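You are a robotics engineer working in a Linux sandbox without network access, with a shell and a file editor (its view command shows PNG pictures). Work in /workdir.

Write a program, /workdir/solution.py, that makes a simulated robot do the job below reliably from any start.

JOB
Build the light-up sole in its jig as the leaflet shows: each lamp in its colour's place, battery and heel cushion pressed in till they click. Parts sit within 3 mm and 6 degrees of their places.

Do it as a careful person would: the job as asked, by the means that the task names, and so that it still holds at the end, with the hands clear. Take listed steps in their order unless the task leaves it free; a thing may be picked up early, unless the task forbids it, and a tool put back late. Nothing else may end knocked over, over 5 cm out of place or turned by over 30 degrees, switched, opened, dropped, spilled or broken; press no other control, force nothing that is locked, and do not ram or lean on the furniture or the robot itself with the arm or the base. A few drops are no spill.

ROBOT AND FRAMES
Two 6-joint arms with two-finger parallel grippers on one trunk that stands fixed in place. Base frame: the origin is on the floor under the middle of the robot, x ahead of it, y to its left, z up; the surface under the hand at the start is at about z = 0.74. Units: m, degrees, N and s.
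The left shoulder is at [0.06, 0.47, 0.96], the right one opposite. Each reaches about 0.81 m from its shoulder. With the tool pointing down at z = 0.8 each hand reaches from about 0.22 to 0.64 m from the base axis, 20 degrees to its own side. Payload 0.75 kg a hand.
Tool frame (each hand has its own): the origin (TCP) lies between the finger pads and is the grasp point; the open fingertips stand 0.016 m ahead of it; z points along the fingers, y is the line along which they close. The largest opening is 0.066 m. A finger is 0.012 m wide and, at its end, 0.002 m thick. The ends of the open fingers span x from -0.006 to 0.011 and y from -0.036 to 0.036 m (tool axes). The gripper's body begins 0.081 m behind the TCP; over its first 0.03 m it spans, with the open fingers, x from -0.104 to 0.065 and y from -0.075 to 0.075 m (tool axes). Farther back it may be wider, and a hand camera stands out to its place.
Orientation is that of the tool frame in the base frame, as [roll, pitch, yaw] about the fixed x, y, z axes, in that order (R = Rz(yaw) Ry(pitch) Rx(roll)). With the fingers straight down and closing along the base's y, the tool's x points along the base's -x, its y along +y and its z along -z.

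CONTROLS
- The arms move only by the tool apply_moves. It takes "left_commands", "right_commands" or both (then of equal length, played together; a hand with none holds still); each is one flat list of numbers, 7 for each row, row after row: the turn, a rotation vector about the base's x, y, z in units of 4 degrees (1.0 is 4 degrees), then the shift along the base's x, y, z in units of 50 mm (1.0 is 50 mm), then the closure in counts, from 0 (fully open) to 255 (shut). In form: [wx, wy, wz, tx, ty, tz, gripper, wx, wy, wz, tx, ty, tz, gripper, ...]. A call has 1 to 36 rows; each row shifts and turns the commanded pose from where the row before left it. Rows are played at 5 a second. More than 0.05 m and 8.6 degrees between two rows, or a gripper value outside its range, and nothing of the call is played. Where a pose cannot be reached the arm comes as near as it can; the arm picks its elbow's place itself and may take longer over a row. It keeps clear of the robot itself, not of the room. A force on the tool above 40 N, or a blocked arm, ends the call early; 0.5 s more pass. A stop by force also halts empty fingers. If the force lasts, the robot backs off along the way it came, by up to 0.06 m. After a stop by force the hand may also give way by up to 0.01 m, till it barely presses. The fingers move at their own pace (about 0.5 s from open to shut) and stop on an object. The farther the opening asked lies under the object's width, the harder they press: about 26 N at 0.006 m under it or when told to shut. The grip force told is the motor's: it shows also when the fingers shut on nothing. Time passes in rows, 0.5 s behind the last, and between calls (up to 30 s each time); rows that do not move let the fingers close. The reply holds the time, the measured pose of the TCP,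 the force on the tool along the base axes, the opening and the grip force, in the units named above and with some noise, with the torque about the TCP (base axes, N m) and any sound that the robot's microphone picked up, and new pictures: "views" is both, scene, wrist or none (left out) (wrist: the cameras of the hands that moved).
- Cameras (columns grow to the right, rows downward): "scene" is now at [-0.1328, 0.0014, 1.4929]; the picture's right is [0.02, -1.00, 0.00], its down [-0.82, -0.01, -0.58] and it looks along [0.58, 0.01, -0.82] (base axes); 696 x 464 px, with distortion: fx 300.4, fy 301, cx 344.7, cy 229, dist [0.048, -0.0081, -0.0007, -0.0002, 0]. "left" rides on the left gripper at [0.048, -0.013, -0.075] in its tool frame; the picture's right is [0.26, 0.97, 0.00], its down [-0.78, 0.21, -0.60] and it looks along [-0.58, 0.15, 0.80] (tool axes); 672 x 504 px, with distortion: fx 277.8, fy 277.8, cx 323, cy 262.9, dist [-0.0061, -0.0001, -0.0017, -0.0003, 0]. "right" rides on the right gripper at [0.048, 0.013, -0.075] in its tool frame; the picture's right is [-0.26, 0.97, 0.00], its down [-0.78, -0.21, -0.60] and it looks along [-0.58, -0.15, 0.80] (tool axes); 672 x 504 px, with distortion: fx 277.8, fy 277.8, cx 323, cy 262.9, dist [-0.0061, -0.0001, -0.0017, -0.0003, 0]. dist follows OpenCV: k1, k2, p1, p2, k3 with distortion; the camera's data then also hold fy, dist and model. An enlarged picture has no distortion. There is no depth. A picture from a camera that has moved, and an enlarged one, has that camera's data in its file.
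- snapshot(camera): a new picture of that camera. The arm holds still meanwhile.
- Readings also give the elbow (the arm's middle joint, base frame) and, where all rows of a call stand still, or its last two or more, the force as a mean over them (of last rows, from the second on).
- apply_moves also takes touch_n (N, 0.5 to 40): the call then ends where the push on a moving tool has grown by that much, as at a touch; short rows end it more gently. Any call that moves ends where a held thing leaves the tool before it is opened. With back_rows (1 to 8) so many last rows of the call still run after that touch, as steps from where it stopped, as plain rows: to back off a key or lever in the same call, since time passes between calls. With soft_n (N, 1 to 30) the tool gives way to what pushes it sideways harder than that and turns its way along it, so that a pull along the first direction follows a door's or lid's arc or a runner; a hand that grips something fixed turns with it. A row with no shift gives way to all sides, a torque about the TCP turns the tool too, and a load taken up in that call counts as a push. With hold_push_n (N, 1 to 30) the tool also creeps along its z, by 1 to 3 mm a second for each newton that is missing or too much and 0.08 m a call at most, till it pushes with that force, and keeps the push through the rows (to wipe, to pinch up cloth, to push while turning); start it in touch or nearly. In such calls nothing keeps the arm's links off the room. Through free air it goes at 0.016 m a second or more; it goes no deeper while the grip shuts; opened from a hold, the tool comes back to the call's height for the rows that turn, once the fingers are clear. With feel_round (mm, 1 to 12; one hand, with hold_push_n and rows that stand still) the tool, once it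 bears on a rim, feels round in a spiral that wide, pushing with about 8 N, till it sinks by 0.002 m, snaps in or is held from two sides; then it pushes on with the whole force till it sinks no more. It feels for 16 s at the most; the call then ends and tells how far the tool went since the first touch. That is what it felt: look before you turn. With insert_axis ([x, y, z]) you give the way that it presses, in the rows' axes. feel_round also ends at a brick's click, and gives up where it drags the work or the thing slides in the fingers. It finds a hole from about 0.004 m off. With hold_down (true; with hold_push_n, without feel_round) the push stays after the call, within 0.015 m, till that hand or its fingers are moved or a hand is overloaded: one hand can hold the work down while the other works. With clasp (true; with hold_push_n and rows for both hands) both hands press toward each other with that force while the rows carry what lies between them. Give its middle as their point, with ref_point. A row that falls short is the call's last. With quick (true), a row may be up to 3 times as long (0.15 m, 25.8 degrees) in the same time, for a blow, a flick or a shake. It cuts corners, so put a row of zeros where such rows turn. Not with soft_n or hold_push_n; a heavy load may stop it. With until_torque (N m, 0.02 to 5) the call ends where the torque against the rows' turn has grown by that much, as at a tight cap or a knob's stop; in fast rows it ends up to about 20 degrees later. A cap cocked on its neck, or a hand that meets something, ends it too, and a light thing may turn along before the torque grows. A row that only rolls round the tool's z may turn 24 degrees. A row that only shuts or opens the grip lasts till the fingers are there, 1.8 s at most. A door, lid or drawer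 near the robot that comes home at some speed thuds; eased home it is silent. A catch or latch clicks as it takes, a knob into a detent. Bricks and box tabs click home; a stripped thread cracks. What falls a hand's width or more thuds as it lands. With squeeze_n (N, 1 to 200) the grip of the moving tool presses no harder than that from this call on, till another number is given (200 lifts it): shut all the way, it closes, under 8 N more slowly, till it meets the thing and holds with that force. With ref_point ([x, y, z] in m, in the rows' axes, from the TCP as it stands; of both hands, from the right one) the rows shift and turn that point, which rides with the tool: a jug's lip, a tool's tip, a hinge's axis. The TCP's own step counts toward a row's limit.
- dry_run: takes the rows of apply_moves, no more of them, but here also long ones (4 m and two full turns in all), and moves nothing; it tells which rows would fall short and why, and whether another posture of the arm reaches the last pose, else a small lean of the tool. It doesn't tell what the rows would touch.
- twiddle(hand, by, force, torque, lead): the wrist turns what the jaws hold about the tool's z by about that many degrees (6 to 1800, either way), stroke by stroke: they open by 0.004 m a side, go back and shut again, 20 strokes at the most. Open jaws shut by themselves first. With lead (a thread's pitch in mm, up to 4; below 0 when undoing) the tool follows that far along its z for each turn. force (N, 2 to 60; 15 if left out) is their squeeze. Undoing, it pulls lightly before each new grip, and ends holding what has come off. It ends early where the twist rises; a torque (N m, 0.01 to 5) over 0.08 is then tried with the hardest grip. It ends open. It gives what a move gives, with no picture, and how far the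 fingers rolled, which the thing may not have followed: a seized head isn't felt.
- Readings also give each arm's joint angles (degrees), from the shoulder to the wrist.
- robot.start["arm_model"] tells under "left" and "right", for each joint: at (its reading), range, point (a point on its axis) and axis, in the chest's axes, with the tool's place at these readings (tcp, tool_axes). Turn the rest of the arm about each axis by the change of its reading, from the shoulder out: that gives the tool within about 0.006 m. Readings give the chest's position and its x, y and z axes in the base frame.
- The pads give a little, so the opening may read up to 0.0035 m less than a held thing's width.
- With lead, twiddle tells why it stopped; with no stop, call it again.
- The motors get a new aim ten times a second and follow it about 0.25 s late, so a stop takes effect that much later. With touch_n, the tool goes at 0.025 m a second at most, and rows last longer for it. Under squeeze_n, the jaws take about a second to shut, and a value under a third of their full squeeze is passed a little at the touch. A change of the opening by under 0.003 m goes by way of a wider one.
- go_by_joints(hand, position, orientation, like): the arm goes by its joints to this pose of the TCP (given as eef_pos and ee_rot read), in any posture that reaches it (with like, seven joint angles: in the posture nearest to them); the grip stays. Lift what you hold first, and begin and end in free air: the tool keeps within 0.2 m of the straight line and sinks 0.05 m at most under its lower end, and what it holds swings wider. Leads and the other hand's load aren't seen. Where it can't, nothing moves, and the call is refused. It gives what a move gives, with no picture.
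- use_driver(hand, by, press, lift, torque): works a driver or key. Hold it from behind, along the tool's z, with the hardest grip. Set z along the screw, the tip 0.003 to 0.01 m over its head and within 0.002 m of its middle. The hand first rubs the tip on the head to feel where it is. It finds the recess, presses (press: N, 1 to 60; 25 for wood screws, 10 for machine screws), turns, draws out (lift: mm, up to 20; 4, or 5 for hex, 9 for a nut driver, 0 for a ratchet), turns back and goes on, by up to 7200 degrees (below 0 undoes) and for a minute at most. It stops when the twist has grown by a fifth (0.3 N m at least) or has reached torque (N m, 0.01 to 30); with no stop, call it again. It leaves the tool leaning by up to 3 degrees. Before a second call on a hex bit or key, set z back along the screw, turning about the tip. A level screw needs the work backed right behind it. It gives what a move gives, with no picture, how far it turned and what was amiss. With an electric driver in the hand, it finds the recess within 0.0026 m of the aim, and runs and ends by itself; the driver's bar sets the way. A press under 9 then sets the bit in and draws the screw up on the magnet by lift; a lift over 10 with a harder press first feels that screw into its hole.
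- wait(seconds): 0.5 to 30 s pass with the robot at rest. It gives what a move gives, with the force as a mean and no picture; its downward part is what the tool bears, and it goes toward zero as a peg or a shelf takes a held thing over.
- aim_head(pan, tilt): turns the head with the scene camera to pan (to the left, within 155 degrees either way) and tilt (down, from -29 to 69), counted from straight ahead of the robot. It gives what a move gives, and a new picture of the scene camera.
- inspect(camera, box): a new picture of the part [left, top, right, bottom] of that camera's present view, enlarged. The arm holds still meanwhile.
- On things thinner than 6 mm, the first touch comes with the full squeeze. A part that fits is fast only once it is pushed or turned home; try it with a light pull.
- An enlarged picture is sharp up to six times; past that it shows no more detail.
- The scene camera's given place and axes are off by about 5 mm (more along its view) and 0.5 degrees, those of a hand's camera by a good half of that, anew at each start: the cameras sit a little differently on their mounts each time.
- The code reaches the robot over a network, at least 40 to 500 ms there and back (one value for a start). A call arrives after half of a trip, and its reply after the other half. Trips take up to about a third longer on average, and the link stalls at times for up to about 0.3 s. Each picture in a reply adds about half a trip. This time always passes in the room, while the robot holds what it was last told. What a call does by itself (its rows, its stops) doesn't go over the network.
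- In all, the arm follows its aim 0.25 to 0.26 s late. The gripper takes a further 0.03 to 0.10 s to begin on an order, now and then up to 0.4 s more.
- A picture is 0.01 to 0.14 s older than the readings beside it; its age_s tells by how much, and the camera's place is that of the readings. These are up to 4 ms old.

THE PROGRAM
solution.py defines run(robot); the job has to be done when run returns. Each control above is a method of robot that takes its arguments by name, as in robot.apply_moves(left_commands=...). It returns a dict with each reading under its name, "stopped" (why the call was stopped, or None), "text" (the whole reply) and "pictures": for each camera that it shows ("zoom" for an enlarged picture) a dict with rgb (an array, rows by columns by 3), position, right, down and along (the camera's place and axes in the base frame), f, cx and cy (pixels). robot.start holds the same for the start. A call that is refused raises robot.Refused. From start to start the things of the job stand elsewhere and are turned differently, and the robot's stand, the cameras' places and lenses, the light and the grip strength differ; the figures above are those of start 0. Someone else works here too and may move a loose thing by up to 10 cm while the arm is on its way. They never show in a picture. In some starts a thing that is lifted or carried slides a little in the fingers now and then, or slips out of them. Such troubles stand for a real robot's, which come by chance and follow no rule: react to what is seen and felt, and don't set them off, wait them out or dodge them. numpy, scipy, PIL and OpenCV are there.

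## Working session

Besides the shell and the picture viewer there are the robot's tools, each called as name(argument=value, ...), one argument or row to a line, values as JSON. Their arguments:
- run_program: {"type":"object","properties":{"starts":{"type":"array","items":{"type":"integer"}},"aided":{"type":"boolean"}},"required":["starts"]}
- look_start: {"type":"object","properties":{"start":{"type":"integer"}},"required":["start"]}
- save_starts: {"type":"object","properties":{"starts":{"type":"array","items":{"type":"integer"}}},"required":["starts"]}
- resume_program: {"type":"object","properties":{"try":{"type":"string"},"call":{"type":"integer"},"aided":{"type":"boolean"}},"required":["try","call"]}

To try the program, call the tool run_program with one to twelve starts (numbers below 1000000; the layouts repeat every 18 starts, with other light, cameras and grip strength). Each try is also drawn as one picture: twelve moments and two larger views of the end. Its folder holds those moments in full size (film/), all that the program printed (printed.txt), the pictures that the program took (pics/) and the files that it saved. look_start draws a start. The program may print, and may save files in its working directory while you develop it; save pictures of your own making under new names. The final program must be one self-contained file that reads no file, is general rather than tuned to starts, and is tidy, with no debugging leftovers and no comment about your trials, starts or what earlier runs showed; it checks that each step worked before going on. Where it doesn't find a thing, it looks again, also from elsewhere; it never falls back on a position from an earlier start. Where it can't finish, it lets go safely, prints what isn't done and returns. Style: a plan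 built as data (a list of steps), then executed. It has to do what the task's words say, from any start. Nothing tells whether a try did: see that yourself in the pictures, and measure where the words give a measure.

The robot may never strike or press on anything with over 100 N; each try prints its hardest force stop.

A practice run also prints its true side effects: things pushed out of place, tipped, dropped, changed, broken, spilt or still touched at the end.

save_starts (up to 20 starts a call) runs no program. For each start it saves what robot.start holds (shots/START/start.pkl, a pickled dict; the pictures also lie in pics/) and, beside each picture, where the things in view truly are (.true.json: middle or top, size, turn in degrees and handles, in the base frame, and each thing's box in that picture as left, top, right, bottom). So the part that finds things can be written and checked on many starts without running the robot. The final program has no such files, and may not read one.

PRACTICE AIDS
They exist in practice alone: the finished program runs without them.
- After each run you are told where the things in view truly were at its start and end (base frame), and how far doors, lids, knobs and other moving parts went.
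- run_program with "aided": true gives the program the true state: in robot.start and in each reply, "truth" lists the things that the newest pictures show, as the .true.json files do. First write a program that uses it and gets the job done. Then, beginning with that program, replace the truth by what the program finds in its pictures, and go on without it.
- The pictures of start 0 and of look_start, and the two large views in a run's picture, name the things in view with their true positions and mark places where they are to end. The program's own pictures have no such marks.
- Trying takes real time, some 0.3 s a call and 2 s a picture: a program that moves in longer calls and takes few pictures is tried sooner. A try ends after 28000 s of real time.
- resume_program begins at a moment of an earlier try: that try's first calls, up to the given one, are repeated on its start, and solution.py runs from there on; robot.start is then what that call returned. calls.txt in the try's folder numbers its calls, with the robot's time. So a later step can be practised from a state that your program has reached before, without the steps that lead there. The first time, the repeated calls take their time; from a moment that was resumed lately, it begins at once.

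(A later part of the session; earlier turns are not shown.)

```bash
cd /workdir; cat src/10_geometry.py src/20_things.py src/30_arm.py
```

```text
"""Builds the light-up sole in its jig.

The scene camera finds the jig and the loose parts. Each arm first learns its own joint errors by
looking at the outsole. Every step of PLAN then picks a part, measures it in the fingers against the
outsole, sets it in and checks by camera that it sits. Lengths are in mm, angles in degrees, and a
pose is a 4 x 4 matrix.
"""
import contextlib
import copy
import itertools
import math
from collections import Counter, namedtuple
from dataclasses import dataclass

import cv2
import numpy as np
from numpy.linalg import inv, norm
from scipy.interpolate import CubicSpline
from scipy.ndimage import gaussian_filter1d
from scipy.optimize import least_squares
from scipy.spatial.transform import Rotation


class Setback(Exception):
    """An attempt went wrong; looking again and trying anew may mend it."""


# ---------------------------------------------------------------------------------------- geometry

def turn(axis, degrees):
    i, j = {'x': (1, 2), 'y': (2, 0), 'z': (0, 1)}[axis]
    pose = np.eye(4)
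    pose[i, i] = pose[j, j] = math.cos(math.radians(degrees))
    pose[j, i] = math.sin(math.radians(degrees))
    pose[i, j] = -pose[j, i]
    return pose


def shift(x=0.0, y=0.0, z=0.0):
    pose = np.eye(4)
    pose[:3, 3] = x, y, z
    return pose


def nudge(change):
    """The pose made of a shift (first three numbers) and a rotation vector (last three)."""
    pose = shift(*change[:3])
    pose[:3, :3] = cv2.Rodrigues(np.radians(np.asarray(change[3:], float)))[0]
    return pose


def gap(start, end):
    """The shift and the rotation vector that lead from one pose to another, in the outer axes."""
    twist = Rotation.from_matrix(end[:3, :3] @ start[:3, :3].T).as_rotvec(degrees=True)
    return np.r_[end[:3, 3] - start[:3, 3], twist]


def put(pose, points):
    return np.asarray(points, float) @ pose[:3, :3].T + pose[:3, 3]


def yaw_of(pose):
    return math.degrees(math.atan2(pose[1, 0], pose[0, 0]))


def lean_of(pose):
    return math.degrees(math.acos(np.clip(pose[2, 2], -1, 1)))


def level(pose, z):
    """The pose set upright at the given height."""
    return shift(pose[0, 3], pose[1, 3], z) @ turn('z', yaw_of(pose))


def wrap(degrees, period=360):
    return (degrees + period / 2) % period - period / 2


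def crossing(first, second):
    """The point of the second line that is nearest to the first; each is given by two points."""
    ways = np.column_stack([first[1] - first[0], second[0] - second[1]])
    return second[0] - ways[:, 1] * np.linalg.lstsq(ways, second[0] - first[0], rcond=None)[0][1]


def at_height(outline, z):
    return np.c_[outline, np.full(len(outline), float(z))]


def circle(diameter, corners=32):
    angles = np.linspace(0, 2 * np.pi, corners, endpoint=False)
    return diameter / 2 * np.c_[np.cos(angles), np.sin(angles)]


def oblong(length, width, radius):
    """A rectangle whose corners are rounded off in three facets, anticlockwise."""
    angles = np.radians([90 * corner + 30 * facet for corner in range(4) for facet in range(4)])
    sides = np.repeat([(1, 1), (-1, 1), (-1, -1), (1, -1)], 4, axis=0)
    return sides * (length / 2 - radius, width / 2 - radius) + radius * np.c_[np.cos(angles), np.sin(angles)]


def smooth(knots, count=128):
    curve = CubicSpline(np.arange(len(knots) + 1), knots + knots[:1], bc_type='periodic')
    return curve(np.linspace(0, len(knots), count, endpoint=False))


def inset(outline, by):
    ahead = np.roll(outline, -1, axis=0) - np.roll(outline, 1, axis=0)
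    return outline + by * ahead[:, ::-1] * (-1, 1) / norm(ahead, axis=1, keepdims=True)


def block(xs, ys, zs):
    return np.array(list(itertools.product(xs, ys, zs)), float)


def trace(corners, spacing, closed=True):
    """Evenly spaced points along a line of corners, and the line's direction at each."""
    corners = np.vstack([corners, corners[:1]]) if closed else np.asarray(corners, float)
    legs = np.diff(corners, axis=0)
    lengths = np.maximum(norm(legs, axis=1), 1e-9)
    ends = np.cumsum(lengths)
    way = np.arange(spacing / 2, ends[-1], spacing)
    leg = np.searchsorted(ends, way)
    directions = legs[leg] / lengths[leg, None]
    return corners[leg + 1] - directions * (ends[leg] - way)[:, None], directions


def join(edges):
    return tuple(np.vstack(column) for column in zip(*edges))


# ------------------------------------------------------------------------- the things, and the plan

TABLE_Z = 740.0
SOLE_Z = 762.0  # the outsole's top face, which also carries the sole's axes: x to the toe, z up

OUTSOLE = smooth([
    (106.5, 0), (106.8, 8.8), (103.8, 17.9), (96.5, 26.9), (83.9, 35.2), (65.1, 41.4), (40.6, 43.0),
    (15.9, 39.5), (-3.7, 35.3), (-20.3, 33.6), (-38.4, 33.7), (-60.1, 34.0), (-82.3, 31.6), (-96.7, 25.0),
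    (-103.3, 16.6), (-106.3, 8.2), (-107.0, 0), (-106.1, -8.2), (-102.9, -16.5), (-96.1, -24.8),
    (-81.7, -31.4), (-60.3, -34.1), (-39.7, -35.0), (-21.8, -36.7), (-3.7, -39.4), (17.3, -42.3),
    (40.5, -42.8), (61.6, -39.2), (78.5, -33.0), (90.9, -25.4), (99.1, -17.1), (104.0, -8.6)])
HEEL_HOLE = (-71.06, 0.42)
JIG_PINS = [(-110, -18.5), (-110, 20), (-9.5, -44.5), (-9.5, 42), (101.5, -24), (102, 31)]
ROUND = 10  # a round part is planned for in turns of this size

# Where the jaws may take a part: the place, the way the fingers lean, the width, how far down the
# fingers reach, and how much less fit this grip is for setting the part in.
Grip = namedtuple('Grip', 'x y heading width depth risk', defaults=[0])


class Kind:
    """A sort of part: an upright prism with a bevelled top edge, its origin in the middle of its foot.

    repeat is a turn after which it looks the same.
    """

    def __init__(self, name, tint, outline, height, bevel, repeat, grips):
        self.name, self.tint, self.outline, self.height = name, tint, outline, height
        self.repeat, self.grips = repeat, grips
        self.top = at_height(inset(outline, bevel), height)
        self.corners = np.vstack([at_height(outline, 0), at_height(outline, height - bevel), self.top])
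        self.radius = norm(outline, axis=1).max()

    def alike(self, pose):
        return [pose @ turn('z', yaw) for yaw in range(0, 360, self.repeat)]

    def above(self, height):
        """The corners of what shows of the part when it is sunk in up to this height."""
        return np.maximum(self.corners, (-math.inf, -math.inf, height))


def box_kind(name, tint, length, width, height, radius, bevel, depth, more_grips=()):
    grips = [Grip(0, 0, heading, across, reach, risk) for heading, across in ((0, width), (90, length))
             for reach, risk in ((depth, across > 52), (min(depth - 1, 5.5), 4))]
    for skew in (-18, 0, 18):  # makeshifts, by the near end, for fetching it from afar
        grips += [Grip(radius + 4 - length / 2, 0, skew, width + abs(skew) / 7, 5.5, math.inf),
                  Grip(0, min(radius + 4 - width / 2, 0), 90 + skew, length + abs(skew) / 7, 5.5, math.inf)]
    return Kind(name, tint, oblong(length, width, radius), height, bevel, 180, [*grips, *more_grips])


def round_kind(name, tint, diameter, height, bevel, depths):
    grips = [Grip(0, 0, 0, diameter, depth, 3 * rank) for rank, depth in enumerate(depths)]
    return Kind(name, tint, circle(diameter), height, bevel, ROUND, grips)


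def ring_grip(bearing, side):
    """A grip with one finger in the midsole's heel hole: good for sliding it, not for lifting it."""
    x, y, _ = put(shift(*HEEL_HOLE) @ turn('z', bearing), (19.5, 2.5 * side, 0))
    return Grip(x, y, bearing + 90 * side, 21, 8)


MODULE = box_kind('flasher module', 'green', 42, 34, 10, radius=5, bevel=0.6, depth=5.5)
STIFFENER = box_kind('stiffener', 'grey', 58, 15, 14, radius=3, bevel=0.6, depth=8)
PAD = box_kind('forefoot pad', 'yellow', 48, 30, 14, radius=12, bevel=1, depth=8, more_grips=[
    Grip(0, 0, 75, 48, 8, 1), Grip(0, 0, 105, 48, 8, 1), Grip(0, 0, 45, 44.4, 8, 6), Grip(0, 0, 135, 44.4, 8, 6)])
BATTERY = box_kind('battery', 'grey', 24, 16, 11, radius=2, bevel=0.6, depth=6)
CUSHION = round_kind('heel cushion', 'red', 30.2, 10, bevel=2, depths=(6, 5))
LAMPS = RED, GREEN, BLUE = [round_kind(f'{tint} lamp', tint, 14, 15, bevel=2.5, depths=(9.5, 7, 5.5))
                            for tint in ('red', 'green', 'blue')]
MIDSOLE = Kind('midsole', 'grey', inset(OUTSOLE, 4.9), 17, 0, 360, [
    Grip(x, 0, heading + skew, 58.5, 12, risk) for heading in (0, 180)
    for x, skew, risk in ((-48, 0, 0), (-58, 0, 0.2), (-68, 0, 1), (-70, -9, 3), (-70, 9, 3))])
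RING_GRIPS = [ring_grip(bearing, side) for bearing in range(90, 271, 30) for side in (-1, 1)]

Part = namedtuple('Part', 'kind pose')


@dataclass(frozen=True, eq=False)
class Step:
    kind: Kind
    seat: tuple  # where the part's foot belongs, in the sole's axes
    rim: float = 0  # the height at which it begins to go in
    mouth: np.ndarray = None  # the outline of its pocket in the outsole
    base: Kind = None  # the part that it clicks into

    @property
    def depth(self):
        return self.rim - self.seat[2]

    @property
    def catches(self):
        """How many parts have clicked in once this step is done."""
        return sum(step.base is not None for step in PLAN[:PLAN.index(self) + 1])


LAMP_MOUTH = circle(14.5)
PLAN = [
    Step(MODULE, (*HEEL_HOLE, -6), mouth=oblong(42.7, 34.7, 5.4)),
    Step(STIFFENER, (-11.16, -0.55, -6), mouth=oblong(58.7, 15.8, 3.4)),
    Step(PAD, (57.78, 1.46, -6), mouth=oblong(48.8, 30.8, 12.4)),
    Step(BATTERY, (*HEEL_HOLE, -1.8), rim=4, base=MODULE),
    Step(BLUE, (-32.13, 22.61, -6), mouth=LAMP_MOUTH),
    Step(RED, (11.83, 27.38, -6), mouth=LAMP_MOUTH),
    Step(GREEN, (55.81, 31.67, -6), mouth=LAMP_MOUTH),
    Step(RED, (-32.16, -24.61, -6), mouth=LAMP_MOUTH),
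    Step(GREEN, (11.81, -30.68, -6), mouth=LAMP_MOUTH),
    Step(BLUE, (55.78, -29.41, -6), mouth=LAMP_MOUTH),
    Step(MIDSOLE, (-0.5, 0, 0), rim=9),
    Step(CUSHION, (-71.56, 0.42, 12.5), rim=17, base=MIDSOLE),
]
KINDS = list(dict.fromkeys(step.kind for step in PLAN))


# ---------------------------------------------------------------------------------------- the arms

UPPER_ARM, FOREARM, HAND, ELBOW_SET = 305.95, 299.86, 199.76, 11.236
JOINT_LOW = np.array([-173, -98, 16, -171, 10, -174])
JOINT_HIGH = np.array([173, 69.5, 168, 171, 122, 174])
FULL_OPENING = 66.0
TIP = np.array([3.5, 0, 16])  # the middle of the fingertips, in the tool's axes
TIP_HALF = 4.8
CARRY_Z = 792.0
STIFFNESS = np.radians([170, 120, 220, 16, 70, 15]) * 1000  # N mm a degree
# How far the joints come to rest from their aims: after turning down, after turning up, in a slow descent.
LAG = np.array([[0.19, 2.7, 0.65, 0.1, 0.2, 0.1], [-0.08, 0.4, 0.15, -0.1, -0.05, -0.1]])
REST = np.array([0.05, 0.5, 0.38, 0, 0.07, 0])
ERROR_SPREAD = np.repeat([4, 8, 3, 0.3], [6, 3, 3, 3])


def reserve(joints):
    """How far the joints stay from the ends of their ranges."""
    return np.minimum(joints - JOINT_LOW, JOINT_HIGH - joints).min()


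def tool_pointing(heading, tilt):
    """The tool with level jaws, its fingers leaning towards the heading and its camera on top."""
    return turn('z', heading) @ turn('y', -tilt) @ turn('x', 180)


def finger_section(opening, side, back):
    """The corners of a finger at some way back from its tip."""
    xs = TIP[0] - TIP_HALF - 0.36 * back, TIP[0] + TIP_HALF + 0.28 * back
    ys = side * (opening / 2 + 0.1 * back), side * (opening / 2 + 2.2 + 0.44 * back)
    return block(xs, ys, [TIP[2] - back])


def finger_edges(opening):
    """The outline of the fingertips, as the hand's camera sees it."""
    lines = np.array([[(11.8, 11, -2), (8.6, 3.7, 14.5)], [(7.3, 0, 16), (-0.2, 0, 16)], [(-1.8, 0.15, 14.5), (-8.4, 2, -4)]])
    return join(trace(((line + (0, opening / 2, 0)) * (1, side, 1))[::side], 1.0, closed=False)
                for side in (-1, 1) for line in lines)


def finger_bodies(opening):
    """Convex bodies that hold all that the hand's camera sees of the fingers."""
    bodies = []
    for side in (-1, 1):
        bodies.append(np.vstack([finger_section(opening, side, back) for back in (0, 55)]))
        bodies.append(block((-26, 24), side * (opening / 2 + np.array([6, 60])), (-36, -56)))
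    return bodies


GRIPPER_BODY = np.vstack([
    block(np.linspace(-28, 28, 5), np.linspace(-75, 75, 16), [-78]),
    block((40, 64), (-25, 0, 25), (-70, -100)),
    block((-50, -65, -80, -95), (-25, 0, 25), [-90]),
    block([-106], (-25, 0, 25), (-108, -140))])


def gripper_points(opening):
    backs = (0, 2, 4, 7, 10, 14, 18, 24, 32, 42, 54, 68)
    rings = [finger_section(opening, side, back) for side in (-1, 1) for back in backs]
    return np.vstack(rings + [(ring[:2] + ring[2:]) / 2 for ring in rings] + [GRIPPER_BODY])


class Link:
    """The robot, with its newest readings."""

    def __init__(self, robot):
        self.robot, self.readings = robot, robot.start
        self.catches = 0  # how many have been heard to take, and not to let go again

    def call(self, control, **arguments):
        try:
            reply = getattr(self.robot, control)(**arguments)
        except self.robot.Refused as refusal:
            raise Setback(f'{control} was refused: {refusal}') from refusal
        if 'left_eef_pos' in reply:
            self.readings = reply
        heard = str(reply.get('heard'))
        self.catches += heard.count('snap') + heard.count('click') - heard.count('pop')
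        return reply


class Arm:
    """One arm: its kinematics, corrected by what its camera has seen, and moves that allow for friction."""

    def __init__(self, link, side):
        self.link, self.side = link, side
        self.sign = -1 if side == 'left' else 1
        self.shoulder = np.array([60, -470 * self.sign, 960.0])
        self.errors = np.zeros(15)  # of the six joints, of the shoulder's place, of the camera's mount
        self.sightings = []  # (joint readings, the camera's true pose)
        start = link.readings
        self.mount = inv(self.read_pose()) @ camera_pose(start['pictures'][side])
        view, edges = View(start['pictures'][side], self.mount), finger_edges(self.opening)
        fit = fit_edges(view, 1 - np.clip(view.rgb[..., 2] / 160, 0, 1), lambda pose: edges, np.eye(4),
                        (3, 3, 3, 0.1, 0.1, 0.1), 8)
        self.tip_seen = put(inv(self.mount) @ fit.pose, TIP) if fit.share > 0.75 else None
        self.read = None, None  # the newest readings, and the joint angles worked out from them
        self.aim = self.joints.copy()
        self.closure = 0.0
        self.in_step = False  # whether self.aim is just what the robot holds as its aim

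    # ---- readings

    def reading(self, name):
        return np.array(self.link.readings[f'{self.side}_{name}'], float)

    @property
    def opening(self):
        return 1000 * float(self.reading('opening'))

    def read_pose(self):
        pose = shift(*1000 * self.reading('eef_pos'))
        pose[:3, :3] = Rotation.from_euler('xyz', self.reading('ee_rot'), degrees=True).as_matrix()
        return pose

    @property
    def joints(self):
        """The joint angles, made finer with the help of the tool's pose."""
        if self.read[0] is not self.link.readings:
            joints = np.delete(self.reading('joint angles'), 2)
            weights = np.repeat([1 / 0.1, 1 / 0.04], 3)
            system = np.vstack([self.jacobian(joints) * weights[:, None], np.eye(6) / 0.03])
            misfit = np.r_[gap(self.chain(joints), self.read_pose()) * weights, np.zeros(6)]
            self.read = self.link.readings, joints + np.linalg.lstsq(system, misfit, rcond=None)[0]
        return self.read[1]

    # ---- kinematics

    def chain(self, joints):
        waist, shoulder, elbow, roll, pitch, spin = joints
        return (shift(*self.shoulder) @ turn('z', self.sign * waist) @ turn('y', shoulder + ELBOW_SET)
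                @ shift(z=UPPER_ARM) @ turn('y', elbow - ELBOW_SET) @ shift(z=FOREARM)
                @ turn('z', self.sign * roll) @ turn('y', pitch) @ shift(z=HAND) @ turn('z', self.sign * spin))

    def jacobian(self, joints):
        here = self.chain(joints)
        return np.array([gap(here, self.chain(joints + step)) for step in np.eye(6) / 100]).T * 100

    def tool(self, joints=None, errors=None):
        """Where the tool truly is at these joint readings."""
        errors = self.errors if errors is None else errors
        return shift(*errors[6:9]) @ self.chain((self.joints if joints is None else joints) + errors[:6])

    def camera(self, joints=None, errors=None):
        errors = self.errors if errors is None else errors
        return self.tool(joints, errors) @ self.mount @ nudge(errors[9:])

    def solve(self, pose):
        """The joint readings at which the tool truly has this pose, whatever the joints' ranges."""
        x, y, z = pose[:3, 3] - HAND * pose[:3, 2] - self.shoulder - self.errors[6:9]
        reach = min(max(math.hypot(x, y, z), 50), UPPER_ARM + FOREARM - 0.01)
        bend = math.degrees(math.acos((reach ** 2 - UPPER_ARM ** 2 - FOREARM ** 2) / (2 * UPPER_ARM * FOREARM)))
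        rise = math.acos((reach ** 2 + UPPER_ARM ** 2 - FOREARM ** 2) / (2 * UPPER_ARM * reach))
        upper, waist = math.degrees(math.atan2(math.hypot(x, y), z) - rise), math.degrees(math.atan2(y, x))
        wrist = (turn('z', waist) @ turn('y', upper + bend)).T @ pose
        roll, spin = np.degrees([math.atan2(wrist[1, 2], wrist[0, 2]), math.atan2(wrist[2, 1], -wrist[2, 0])])
        return wrap(np.array([self.sign * waist, upper - ELBOW_SET, bend + ELBOW_SET,
                              self.sign * roll, lean_of(wrist), self.sign * spin]) - self.errors[:6])

    def nearest(self, pose, near):
        """The joint readings, within half a turn of those given, that lean the least from a pose."""
        joints = near + wrap(self.solve(pose) - near)
        if reserve(joints) >= 0:
            return joints
        return least_squares(lambda trial: gap(self.tool(trial), pose) * np.repeat([5, 1], 3),
                             np.clip(joints, JOINT_LOW, JOINT_HIGH), bounds=(JOINT_LOW, JOINT_HIGH), max_nfev=15).x

    def above(self, pose, height):
        return self.nearest(shift(z=height) @ pose, self.solve(pose))

    def calibrate(self):
        """Fits the arm's errors to all sightings of the outsole."""
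        def misfit(errors):
            rows = [gap(self.camera(joints, errors), seen) / np.repeat([0.4, 0.15], 3)
                    for joints, seen in self.sightings]
            if self.tip_seen is not None:
                rows.append((put(self.mount @ nudge(errors[9:]), self.tip_seen) - TIP) / 0.2)
            return np.concatenate(rows + [errors / ERROR_SPREAD])

        self.errors = least_squares(misfit, self.errors, loss='soft_l1', f_scale=2).x
        note('errors', len(self.sightings), self.errors, np.abs(misfit(self.errors)[:6 * len(self.sightings)]).max())

    # ---- moves

    def send(self, aims):
        """Plays joint aims as rows, split up where they lie too far apart."""
        rows, start = [], self.aim
        for aim in aims:
            change = gap(self.chain(start), self.chain(aim))
            pieces = int(max(norm(change[:3]) / 46, norm(change[3:]) / 8)) + 1
            rows += [start + (aim - start) * (k + 1) / pieces for k in range(pieces)]
            start = aim
        for first in range(0, len(rows), 36):
            batch, commands = [self.aim] + rows[first:first + 36], []
            for before, aim in zip(batch, batch[1:]):
                change = gap(self.chain(before), self.chain(aim))
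                commands += [*change[3:] / 4, *change[:3] / 50, self.closure]
            reply = self.link.call('apply_moves', **{f'{self.side}_commands': list(map(float, commands))})
            self.aim = batch[-1]
            if reply['stopped']:
                self.aim, self.in_step = self.joints.copy(), False
                raise Setback(f'the {self.side} arm was {reply["stopped"]}')

    def follow(self, path):
        """Takes the joints along a path, leading each by its lag, and leaves them free of strain."""
        here, lag, aims = self.joints, LAG.mean(axis=0), []
        ways = np.zeros(6, int)
        for joints in path:
            moving = np.abs(joints - here) > 0.004
            ways = np.where(moving, np.sign(joints - here), ways).astype(int)
            lag = np.where(ways == 0, lag, LAG[(ways > 0).astype(int), range(6)])
            aims.append(joints - lag)
            here = joints
        self.send(aims + [aims[-1]] * 2 + [here - LAG.mean(axis=0)])

    def glide(self, pose, pace=20.0):
        """Moves the tool in a straight line, by at most pace a row."""
        start, goal = self.tool(), self.nearest(pose, self.joints)
        change = gap(start, self.tool(goal))
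        rows = int(max(norm(change[:3]) / pace, norm(change[3:]) / 6)) + 1
        path = []
        for share in np.arange(1, rows) / rows:
            between = self.joints + share * (goal - self.joints)
            astray = start[:3, 3] + share * change[:3] - self.tool(between)[:3, 3]
            between[:3] += np.linalg.solve(self.jacobian(between + self.errors[:6])[:3, :3], astray)
            path.append(between)
        self.follow(path + [goal])

    def steer(self, poses, pushes=0.0):
        """A slow descent through these poses, the fingertips pressing down with so many newtons."""
        aims, waist = [], self.joints[0]
        for pose, push in zip(poses, np.broadcast_to(pushes, len(poses))):
            joints = self.nearest(pose, self.joints)
            if norm(gap(self.tool(joints), pose)) > 4.5:
                raise Setback(f'the {self.side} arm cannot reach that far')
            tip = put(self.tool(joints), TIP)
            levers = np.array([tip[2] - put(self.tool(joints + step), TIP)[2] for step in np.degrees(np.eye(6)) / 1e4]) * 1e4
            aims.append(joints - REST + push * levers / STIFFNESS)
            aims[-1][0] += np.clip(3 * (joints[0] - waist), -0.12, 0.12)
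        self.send(aims)

    def swing(self, start, goal, points):
        """A path by the joints, raised wherever one of the tool's points would dip too low."""
        steps = int((np.abs(goal - start) / (3.5, 3.5, 3.5, 6, 6, 7.5)).max()) + 1
        floor = min(CARRY_Z, *(put(self.tool(joints), points)[:, 2].min() for joints in (start, goal)))
        path = []
        for share in np.arange(1, steps) / steps:
            joints = start + share * (goal - start)
            for _ in range(3):
                lowest = min(put(self.tool(joints), points), key=lambda point: point[2])
                joints[1] -= math.degrees(max(floor - lowest[2], 0) / norm((lowest - self.shoulder)[:2]))
            path.append(joints)
        return path + [goal]

    def travel(self, goal, terrain, load=np.zeros((0, 3))):
        """Goes to these joint angles over the things on the table; load is what the jaws hold."""
        points = np.vstack([gripper_points(self.opening), load])
        drawn_in = [np.array([joints[0], 5, 100, 0, 65, joints[5]]) for joints in (self.joints, goal)]
        for stops in ([self.joints, goal], [self.joints, *drawn_in, goal]):
            path = [joints for leg in zip(stops, stops[1:]) for joints in self.swing(*leg, points)]
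            if all(terrain.clearance(put(self.tool(joints), points), 'roomy') > 0 for joints in path[1:-2]):
                break
        self.follow(path)

    def set_jaws(self, opening):
        self.closure = float(np.clip(255 * (1 - opening / FULL_OPENING), 0, 255))
        self.send([self.aim] * 3)

    def get_in_step(self):
        """Tells the robot an aim outright, so that rows count from a known pose. Needs free air."""
        aim = self.joints - LAG.mean(axis=0)
        pose = self.chain(aim)
        self.link.call('go_by_joints', hand=self.side, position=list(pose[:3, 3] / 1000),
                       orientation=list(Rotation.from_matrix(pose[:3, :3]).as_euler('xyz', degrees=True)),
                       like=list(np.insert(aim, 2, 0)))
        self.aim, self.in_step = aim, True

    # ---- the hand's camera

    def look(self, at=None):
        """A picture from the hand, enlarged on the given points if there are any."""
        picture = self.link.robot.start['pictures'][self.side]
        if at is None:
            picture = self.link.call('snapshot', camera=self.side)['pictures'][self.side]
        else:
            box = View(picture, self.camera()).box_round(at)
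            picture = self.link.call('inspect', camera=self.side, box=box)['pictures']['zoom']
        return View(picture, self.camera()).without(put(self.tool(), body) for body in finger_bodies(self.opening))


class Descent:
    """Lowers something that rides with the tool towards a pose, and learns from each step how to aim."""

    MOST_TRIM = np.array([10, 10, 4, 0, 0, 4])

    def __init__(self, arm, rider, goal):
        self.arm, self.rider, self.goal = arm, rider, goal
        self.trim = np.zeros(6)
        lever = goal[:3, 3] - arm.shoulder
        self.arc = -lever[:2] * lever[2] / (lever[:2] @ lever[:2])  # how the shoulder's give carries it sideways

    def miss(self):
        return gap(self.goal, self.arm.tool() @ self.rider)

    def tool_at(self, offset):
        pose = turn('z', self.trim[5]) @ self.goal
        pose[:3, 3] = self.goal[:3, 3] + self.trim[:3] + offset
        return pose @ inv(self.rider)

    def rise(self, height, pace=20.0):
        self.arm.glide(self.tool_at((0, 0, height)), pace)

    def sink(self, height, pace=2.0):
        """Goes down through free air to this height over the goal."""
        start = self.miss()[2]
        heights = np.linspace(start, height, int(abs(start - height) / pace) + 2)[1:]
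        self.arm.steer([self.tool_at((0, 0, z)) for z in heights])
        miss = self.miss()
        astray = np.r_[miss[:2] - self.arc * (miss[2] - height), (miss[2] - height) / 2, 0, 0, miss[5]]
        self.trim = np.clip(self.trim - 0.5 * astray, -self.MOST_TRIM, self.MOST_TRIM)
        note('    sink', height, miss, self.arm.joints - self.arm.aim)
        return miss

    def bear(self, offsets, pushes):
        """Goes through these offsets from the goal while pressing down lightly."""
        self.arm.steer([self.tool_at(offset) for offset in offsets], pushes)
        note('    bear', np.max(pushes), self.miss(), self.arm.reading('force'))
        return self.miss()
```

```bash
cd /workdir; cat src/40_vision.py
```

```text
# ------------------------------------------------------------------------------------------ seeing

def camera_pose(picture):
    pose = shift(*1000 * np.array(picture['position']))
    axes = np.array([picture[axis] for axis in ('right', 'down', 'along')]).T
    pose[:3, :3] = Rotation.from_matrix(axes).as_matrix()
    return pose


def sample(image, pixels, outside=None):
    border = dict(borderMode=cv2.BORDER_REPLICATE) if outside is None else dict(borderValue=outside)
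    return cv2.remap(image, np.asarray(pixels, np.float32), None, cv2.INTER_LINEAR, **border)


def fill(image, outline, value=1):
    cv2.fillPoly(image, [np.round(np.asarray(outline) * 16).astype(np.int32)], value, shift=4)


def hull(points):
    return cv2.convexHull(np.asarray(points, np.float32))[:, 0]


class View:
    """A picture, with the pose of its camera and a note of what is hidden in it."""

    def __init__(self, picture, pose):
        self.picture, self.pose = picture, pose
        self.rgb = np.asarray(picture['rgb'], np.float32)
        self.focal = np.array([picture['f'], picture.get('fy', picture['f'])])
        self.centre = np.array([picture['cx'], picture['cy']])
        self.bend = picture.get('dist', np.zeros(5))
        self.size = np.array(self.rgb.shape[1::-1])
        self.clear = np.ones(self.rgb.shape[:2], np.float32)
        self.tints = {}

    def pixels(self, points):
        local = put(inv(self.pose), points)
        x, y = np.moveaxis(np.clip(local[..., :2] / np.maximum(local[..., 2:], 1), -4, 4), -1, 0)
        k1, k2, p1, p2, _ = self.bend
        square = np.minimum(x * x + y * y, 3)
        swell = 1 + square * (k1 + square * k2)
        bent = np.stack([x * swell + 2 * p1 * x * y + p2 * (square + 2 * x * x),
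                         y * swell + 2 * p2 * x * y + p1 * (square + 2 * y * y)], axis=-1)
        return self.centre + self.focal * bent

    def cast(self, points, z):
        """Where points appear on the level plane at this height."""
        eye = self.pose[:3, 3]
        rays = np.asarray(points) - eye
        return (eye + rays * (z - eye[2]) / np.minimum(rays[..., 2:], -1))[..., :2]

    def grain(self, point):
        """The size of a pixel at a point."""
        return put(inv(self.pose), point)[2] / self.focal[0]

    def box_round(self, points):
        pixels = self.pixels(points)
        low, high = pixels.min(axis=0), pixels.max(axis=0)
        size = self.size * np.clip(((high - low) / self.size).max(), 1 / 6, 0.99)
        corner = np.clip((low + high - size) / 2, 0, self.size - size)
        return [int(value) for value in (*corner, *corner + size)]

    def without(self, bodies, margin=1.2):
        """The same view, with all that these convex bodies cover marked as hidden."""
        view = copy.copy(self)
        view.clear = self.clear.copy()
        for body in bodies:
            outline = hull(self.pixels(body))
            fill(view.clear, outline, 0)
            width = int(np.clip(2 * margin / self.grain(body[0]), 1, 60))
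            cv2.polylines(view.clear, [np.round(outline).astype(np.int32)], True, 0, width)
        return view

    def sees(self, points):
        return sample(self.clear, self.pixels(points)[None], outside=0)[0] > 0.99

    def tint(self, name):
        """How much each pixel looks like the named colour, from 0 to 1."""
        if not self.tints:
            red, green, blue = np.moveaxis(cv2.GaussianBlur(self.rgb, (0, 0), 0.7), -1, 0)
            low, high = np.minimum(np.minimum(red, green), blue), np.maximum(np.maximum(red, green), blue)
            value = high + 8
            blueness, strength = (blue - np.maximum(red, green)) / value, (high - low) / value
            bluish = (blueness > 0.07) & (blueness < 0.42) & (green > red) & (high > 60)
            usual = [np.median(image[bluish]) if bluish.mean() > 0.08 else default  # those of the table
                     for image, default in ((blueness, 0.25), (strength, 0.42), (high, 130))]
            grey = 1.8 - 2.2 * (high - low) / np.maximum(value, 0.6 * usual[2]) / usual[1]
            whitest = np.percentile(low, 99.5)
            self.tints = {name: np.clip(image, 0, 1) for name, image in {
                'red': (red - np.maximum(green, blue)) / value / 0.4 - 0.3,
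                'green': (green - np.maximum(red, blue)) / value / 0.22 - 0.2,
                'blue': (blueness - usual[0]) / 0.24 - 0.15,
                'yellow': (np.minimum(red, green) - blue) / value / 0.4 - 0.25,
                'grey': grey,
                'dark': np.minimum(grey, 2.6 - 3.2 * low / max(whitest, 1.4 * usual[2])),
                'white': low / whitest,
                'table': np.float32(bluish & (blueness > 0.55 * usual[0]))}.items()}
            self.tints['light'] = high / usual[2]
        return self.tints[name]


class Chart:
    """A level patch of ground, seen from straight above."""

    def __init__(self, low, high, z, step=1.0):
        self.low, self.z, self.step = np.array(low, float), z, step
        self.shape = tuple(np.ceil((np.array(high) - self.low) / step).astype(int)[::-1])

    def cells(self, points):
        return (np.asarray(points)[..., :2] - self.low) / self.step

    def points(self, cells):
        return self.low + self.step * np.asarray(cells)

    def of(self, view, *images):
        pixels = np.zeros((*self.shape, 2), np.float32)
        for rows in np.array_split(np.arange(self.shape[0]), 12):
            ground = self.points(np.dstack(np.meshgrid(np.arange(self.shape[1]), rows)))
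            pixels[rows] = view.pixels(np.insert(ground, 2, self.z, axis=2))
        return [sample(image.astype(np.float32), pixels, outside=0) for image in images]

    def drawing(self, *outlines):
        image = np.zeros(self.shape, np.uint8)
        for outline in outlines:
            fill(image, self.cells(outline))
        return image


def edge_offsets(channel, pixels, normals, reach):
    """How far along each normal the channel drops from inside to outside, and by how much."""
    steps = np.arange(-reach - 3, reach + 3.01, 0.5)
    lines = pixels[:, None] + steps[:, None] * normals[:, None]
    sideways = normals[:, None, ::-1] * (1, -1)
    profiles = sum(sample(channel, lines + k * sideways) for k in (-1, 0, 1)) / 3
    drop = -5 * gaussian_filter1d(profiles, 2, axis=1, order=1, mode='nearest')
    rows = np.arange(len(drop))
    peak = 5 + (drop * np.exp(-0.5 * (steps / reach) ** 2))[:, 5:-5].argmax(axis=1)
    peak += drop[rows[:, None], peak[:, None] + np.arange(-3, 4)].argmax(axis=1) - 3
    before, at, after = (drop[rows, peak + k] for k in (-1, 0, 1))
    return steps[peak] + 0.25 * np.clip((before - after) / np.minimum(before - 2 * at + after, -1e-9), -2, 2), at


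Fit = namedtuple('Fit', 'pose share count')  # the share of the edge points in view that agree, and their number


def fit_edges(view, channel, edges, guess, spread, reach, pivot=np.eye(4)):
    """Moves a pose until its model edges lie on the picture's edges.

    edges(pose) gives points and directions in the model's axes, with the channel high on their left.
    spread tells how far the guess may be off in each of the six freedoms of a pivot that is fixed to
    the model; reach, how far in the picture.
    """
    def moved(by):
        return guess @ pivot @ nudge(by[:6]) @ inv(pivot)

    change, grain = np.zeros(7), view.grain(guess[:3, 3])  # the seventh: how far blur swells the edges
    prior = 1 / np.r_[spread, 0.15] ** 2
    agree, inside = np.zeros(0, bool), 0
    for width in np.geomspace(max(reach / grain, 3), 2.5, 6):
        pose = moved(change)
        points, directions = edges(pose)
        shown = view.sees(put(pose, points))
        points, directions, inside = points[shown], directions[shown], shown.sum()
        if inside < 6:
            return Fit(pose, 0, 0)
        pixels = view.pixels(put(pose, points))
        ahead = view.pixels(put(pose, points + 0.01 * directions)) - pixels
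        normals = ahead[:, ::-1] * (-1, 1) / np.maximum(norm(ahead, axis=1, keepdims=True), 1e-12)
        offsets, drops = edge_offsets(channel, pixels, normals, round(width * 2) / 2)
        offsets, strong = offsets - change[6] / grain, drops > 0.08
        slopes = [((view.pixels(put(moved(change[:6] + step), points)) - pixels) * normals).sum(axis=1) * 100
                  for step in np.eye(6) / 100]
        slopes = np.column_stack(slopes + [np.full(inside, 1 / grain)])
        noise, move = max(0.2 / grain, 0.4), np.zeros(7)
        for tolerance in np.geomspace(width, max(width / 6, noise / 2), 6):
            weights = strong / (1 + ((offsets - slopes @ move) / tolerance) ** 2) ** 2 / noise ** 2
            move = np.linalg.solve(slopes.T @ (slopes * weights[:, None]) + np.diag(prior),
                                   slopes.T @ (weights * offsets) - prior * change)
        change = change + move
        agree = strong & (np.abs(offsets - slopes @ move) < max(0.4 / grain, 0.8))
    return Fit(moved(change), agree.sum() / inside, agree.sum())


def outline_edges(outline, z, hole=False, spacing=1.5):
    points, directions = trace(at_height(outline, z), spacing)
    return points, -directions if hole else directions


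def silhouette(view, pose, corners, hole=False, spacing=1.0):
    """The edges that outline a convex body in this view."""
    pixels = view.pixels(put(pose, corners)).astype(np.float32)
    return trace(corners[cv2.convexHull(pixels, clockwise=not hole, returnPoints=False)[:, 0]], spacing)


def sole_edges(view, pose, done):
    """The edges of the outsole's white face: its outline, its pockets, and the parts that are in them."""
    edges = [outline_edges(OUTSOLE, 0)]
    for step in PLAN:
        if step.mouth is not None:
            corners = at_height(step.mouth + step.seat[:2], 0)
            if step in done:
                corners = np.vstack([corners, step.kind.above(step.depth) + step.seat])
            edges.append(silhouette(view, pose, corners, hole=True, spacing=1.5))
    return join(edges)


def match_sole(view, around, reach, yaws, scales=(1,)):
    """The outsole's rough pose, from its white face and three pockets."""
    chart = Chart(around[:2, 3] - reach - 125, around[:2, 3] + reach + 125, SOLE_Z, step=2.0)
    white, = chart.of(view, view.tint('white'))
    stencil, best = Chart((-125, -125), (125, 125), 0, step=2.0), (-1, around)
    for yaw, scale in itertools.product(yaws, scales):
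        spin = turn('z', yaw_of(around) + yaw)
        outlines = [OUTSOLE] + [step.mouth + step.seat[:2] for step in PLAN[:3]]
        face, *pockets = (scale * put(spin, at_height(outline, 0)) for outline in outlines)
        pattern = (stencil.drawing(face) - stencil.drawing(*pockets)).astype(np.float32)
        near = cv2.dilate(stencil.drawing(face), np.ones((13, 13), np.uint8))
        pattern = (pattern - pattern[near > 0].mean()) * near
        _, score, _, corner = cv2.minMaxLoc(cv2.matchTemplate(white, pattern / norm(pattern), cv2.TM_CCORR))
        if score > best[0]:
            eye = view.pose[:3, 3]
            middle = np.r_[chart.points(corner) + 125, SOLE_Z]
            best = score, shift(*eye + (middle - eye) / scale) @ spin
    return best[1]


def fit_sole(view, guess, spread, reach, done=()):
    return fit_edges(view, view.tint('white'), lambda pose: sole_edges(view, pose, done), guess, spread, reach)


def part_edges(view, kind, pose, sunk):
    """The edges by which a part is measured: its outline as this view has it, or that of its top."""
    if kind is MIDSOLE:
        return join([outline_edges(kind.outline, kind.height),
                     outline_edges(circle(30.8) + HEEL_HOLE, kind.height, hole=True)])
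    mirrors_table = kind is STIFFENER and pose[2, 3] < TABLE_Z + 4 and view.grain(pose[:3, 3]) < 0.5
    if kind is BATTERY or mirrors_table:
        return outline_edges(inset(kind.outline, 0.2), kind.height, spacing=1.0)
    points, directions = silhouette(view, pose, kind.above(sunk))
    if kind not in LAMPS:
        return points, directions
    dome = points[:, 2] > 12  # a lamp's side mirrors what is round it
    glare = np.median(sample(view.tint(kind.tint), view.pixels(put(pose, at_height(circle(7), kind.height)))[None])) < 0.4
    white = circle(9 if glare else 4.6)  # its whole top, or only the spot in the middle
    return join([(points[dome], directions[dome]), outline_edges(white, kind.height, hole=True, spacing=0.8)])


def colour_of(view, kind):
    return view.tint({MIDSOLE: 'white', BATTERY: 'white', STIFFENER: 'dark'}.get(kind, kind.tint))


def has_its_colour(view, kind, pose):
    """Whether the picture has a part's colour where the upper part of it would be."""
    points = np.vstack([kind.top * (0.7, 0.7, 1), at_height(inset(kind.outline, 1), kind.height - 2)])
    return sample(colour_of(view, kind), view.pixels(put(pose, points))[None]).mean() > 0.4


def fit_part(view, kind, guess, spread, reach, sunk=0, pivot=np.eye(4)):
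    channel = colour_of(view, kind)
    if kind in LAMPS:
        channel = channel * np.minimum(view.tint('light'), 1) ** 2  # their colour bleeds into the dark jig
    spread = (*spread[:5], 0.01 if kind.repeat == ROUND else spread[5])
    return fit_edges(view, channel, lambda pose: part_edges(view, kind, pose, sunk), guess, spread, reach, pivot)


def shadow(view, chart, kind, pose):
    """The area that a part covers in a chart."""
    if kind is MIDSOLE:
        image = chart.drawing(*(view.cast(put(pose, at_height(kind.outline, z)), chart.z) for z in (0, 8, kind.height)))
        return image - chart.drawing(view.cast(put(pose, at_height(circle(22) + HEEL_HOLE, 12)), chart.z)) * image
    corners = kind.top if kind is BATTERY else kind.corners
    return chart.drawing(hull(view.cast(put(pose, corners), chart.z)))


def explain(view, chart, blob, kinds):
    """The part on the table that best accounts for a blob, and how well (from 0 to 1)."""
    middle = np.argwhere(blob).mean(axis=0)[::-1]
    best = 0, None
    for kind in kinds:
        for yaw in range(0, kind.repeat, 10 if kind.repeat == ROUND else 6):
            pose = shift(*chart.points(middle), TABLE_Z) @ turn('z', yaw)
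            cover = shadow(view, chart, kind, pose)
            if not 0.4 < cover.sum() / blob.sum() < 2.5:
                break
            pose = shift(*(middle - np.argwhere(cover).mean(axis=0)[::-1]) * chart.step) @ pose
            cover = shadow(view, chart, kind, pose)
            score = (cover & blob).sum() / (cover | blob).sum()
            if score > best[0]:
                best = score, Part(kind, pose)
    return best


def find_parts(view, chart, jig, sole):
    """The loose parts that lie whole within a chart of this view."""
    tints = list(dict.fromkeys(kind.tint for kind in KINDS))
    clear, *images = chart.of(view, view.clear, *map(view.tint, tints))
    unseen = cv2.dilate(np.pad(clear[1:-1, 1:-1] < 0.99, 1, constant_values=True).astype(np.uint8), np.ones((3, 3)))
    parts = []
    for tint, image in zip(tints, images):
        taken = chart.drawing(*(hull(view.cast(body, chart.z)) for body in (jig if tint == 'grey' else sole)))
        taken = cv2.dilate(taken, np.ones((int(5 / chart.step) | 1,) * 2)) | (tint == 'grey') & (clear < 0.99)
        mask = ((image > (0.3 if tint == 'red' else 0.5)) & (taken == 0)).astype(np.uint8)
        width = int((5 if tint == 'grey' else 2) / chart.step) | 1
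        mask = cv2.morphologyEx(mask, cv2.MORPH_OPEN, cv2.getStructuringElement(cv2.MORPH_ELLIPSE, (width, width)))
        for border in cv2.findContours(mask, cv2.RETR_EXTERNAL, cv2.CHAIN_APPROX_NONE)[0]:
            area = cv2.contourArea(border) * chart.step ** 2
            if not 60 < area < 22000 or unseen[border[:, 0, 1], border[:, 0, 0]].mean() > 0.25:
                continue
            outline = chart.points(border[:, 0])
            room = 15 + 0.3 * math.sqrt(area)
            patch = Chart(outline.min(axis=0) - room, outline.max(axis=0) + room, chart.z, chart.step)
            blob = patch.drawing(outline if area > 6000 else hull(outline))
            if area > 6000:
                blob &= patch.of(view, view.tint('light'))[0] > 0.45
            score, part = explain(view, patch, blob, [kind for kind in KINDS if kind.tint == tint])
            if score > 0.55:
                fit = fit_part(view, part.kind, part.pose, (3, 3, 0.01, 0.01, 0.01, 8), 2.5)
                parts.append((score, Part(part.kind, level(fit.pose, TABLE_Z)) if fit.share > 0.6 else part))
    return parts


def find_newcomer(view, earlier, kind, middle):
    """The pose of a part that lies near the jig now and did not in an earlier view, or None."""
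    reach = np.array([85, 165]) + 2 * kind.radius
    chart = Chart(middle[:2] - reach, middle[:2] + reach, SOLE_Z)
    now, before = (np.dstack(chart.of(seen, *cv2.split(cv2.GaussianBlur(seen.rgb, (0, 0), 1)))) for seen in (view, earlier))
    before *= np.median(now, axis=(0, 1)) / np.median(before, axis=(0, 1))
    changed = np.clip(np.abs(now - before).max(axis=2) / (0.2 * before.max(axis=2) + 12) - 0.4, 0, 1)
    colour = 1 - view.tint('table') if kind.tint == 'grey' else np.minimum(2 * view.tint(kind.tint), 1)
    changed = cv2.morphologyEx(changed * chart.of(view, view.clear * colour)[0], cv2.MORPH_OPEN, np.ones((3, 3)))
    room = kind.radius + kind.height + 8
    stencil, best = Chart(middle[:2] - room, middle[:2] + room, SOLE_Z), (0.35, None)
    for yaw in range(0, kind.repeat, 10 if kind.repeat == ROUND else 4):
        pose = shift(*middle[:2], SOLE_Z) @ turn('z', yaw)
        layers = [view.cast(put(pose, at_height(kind.outline, z)), SOLE_Z) for z in np.linspace(0, kind.height, 5)]
        cover = stencil.drawing(*layers)
        inner, outer = cover - cv2.erode(cover, np.ones((11, 11))), cv2.dilate(cover, np.ones((11, 11))) - cover
        pattern = (inner / inner.sum() - outer / outer.sum()).astype(np.float32)
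        _, score, _, corner = cv2.minMaxLoc(cv2.matchTemplate(changed, pattern, cv2.TM_CCORR))
        if score > best[0]:
            best = score, shift(*chart.points(corner) - stencil.low) @ pose
    note('newcomer', kind.name, best[0])
    return best[1]
```

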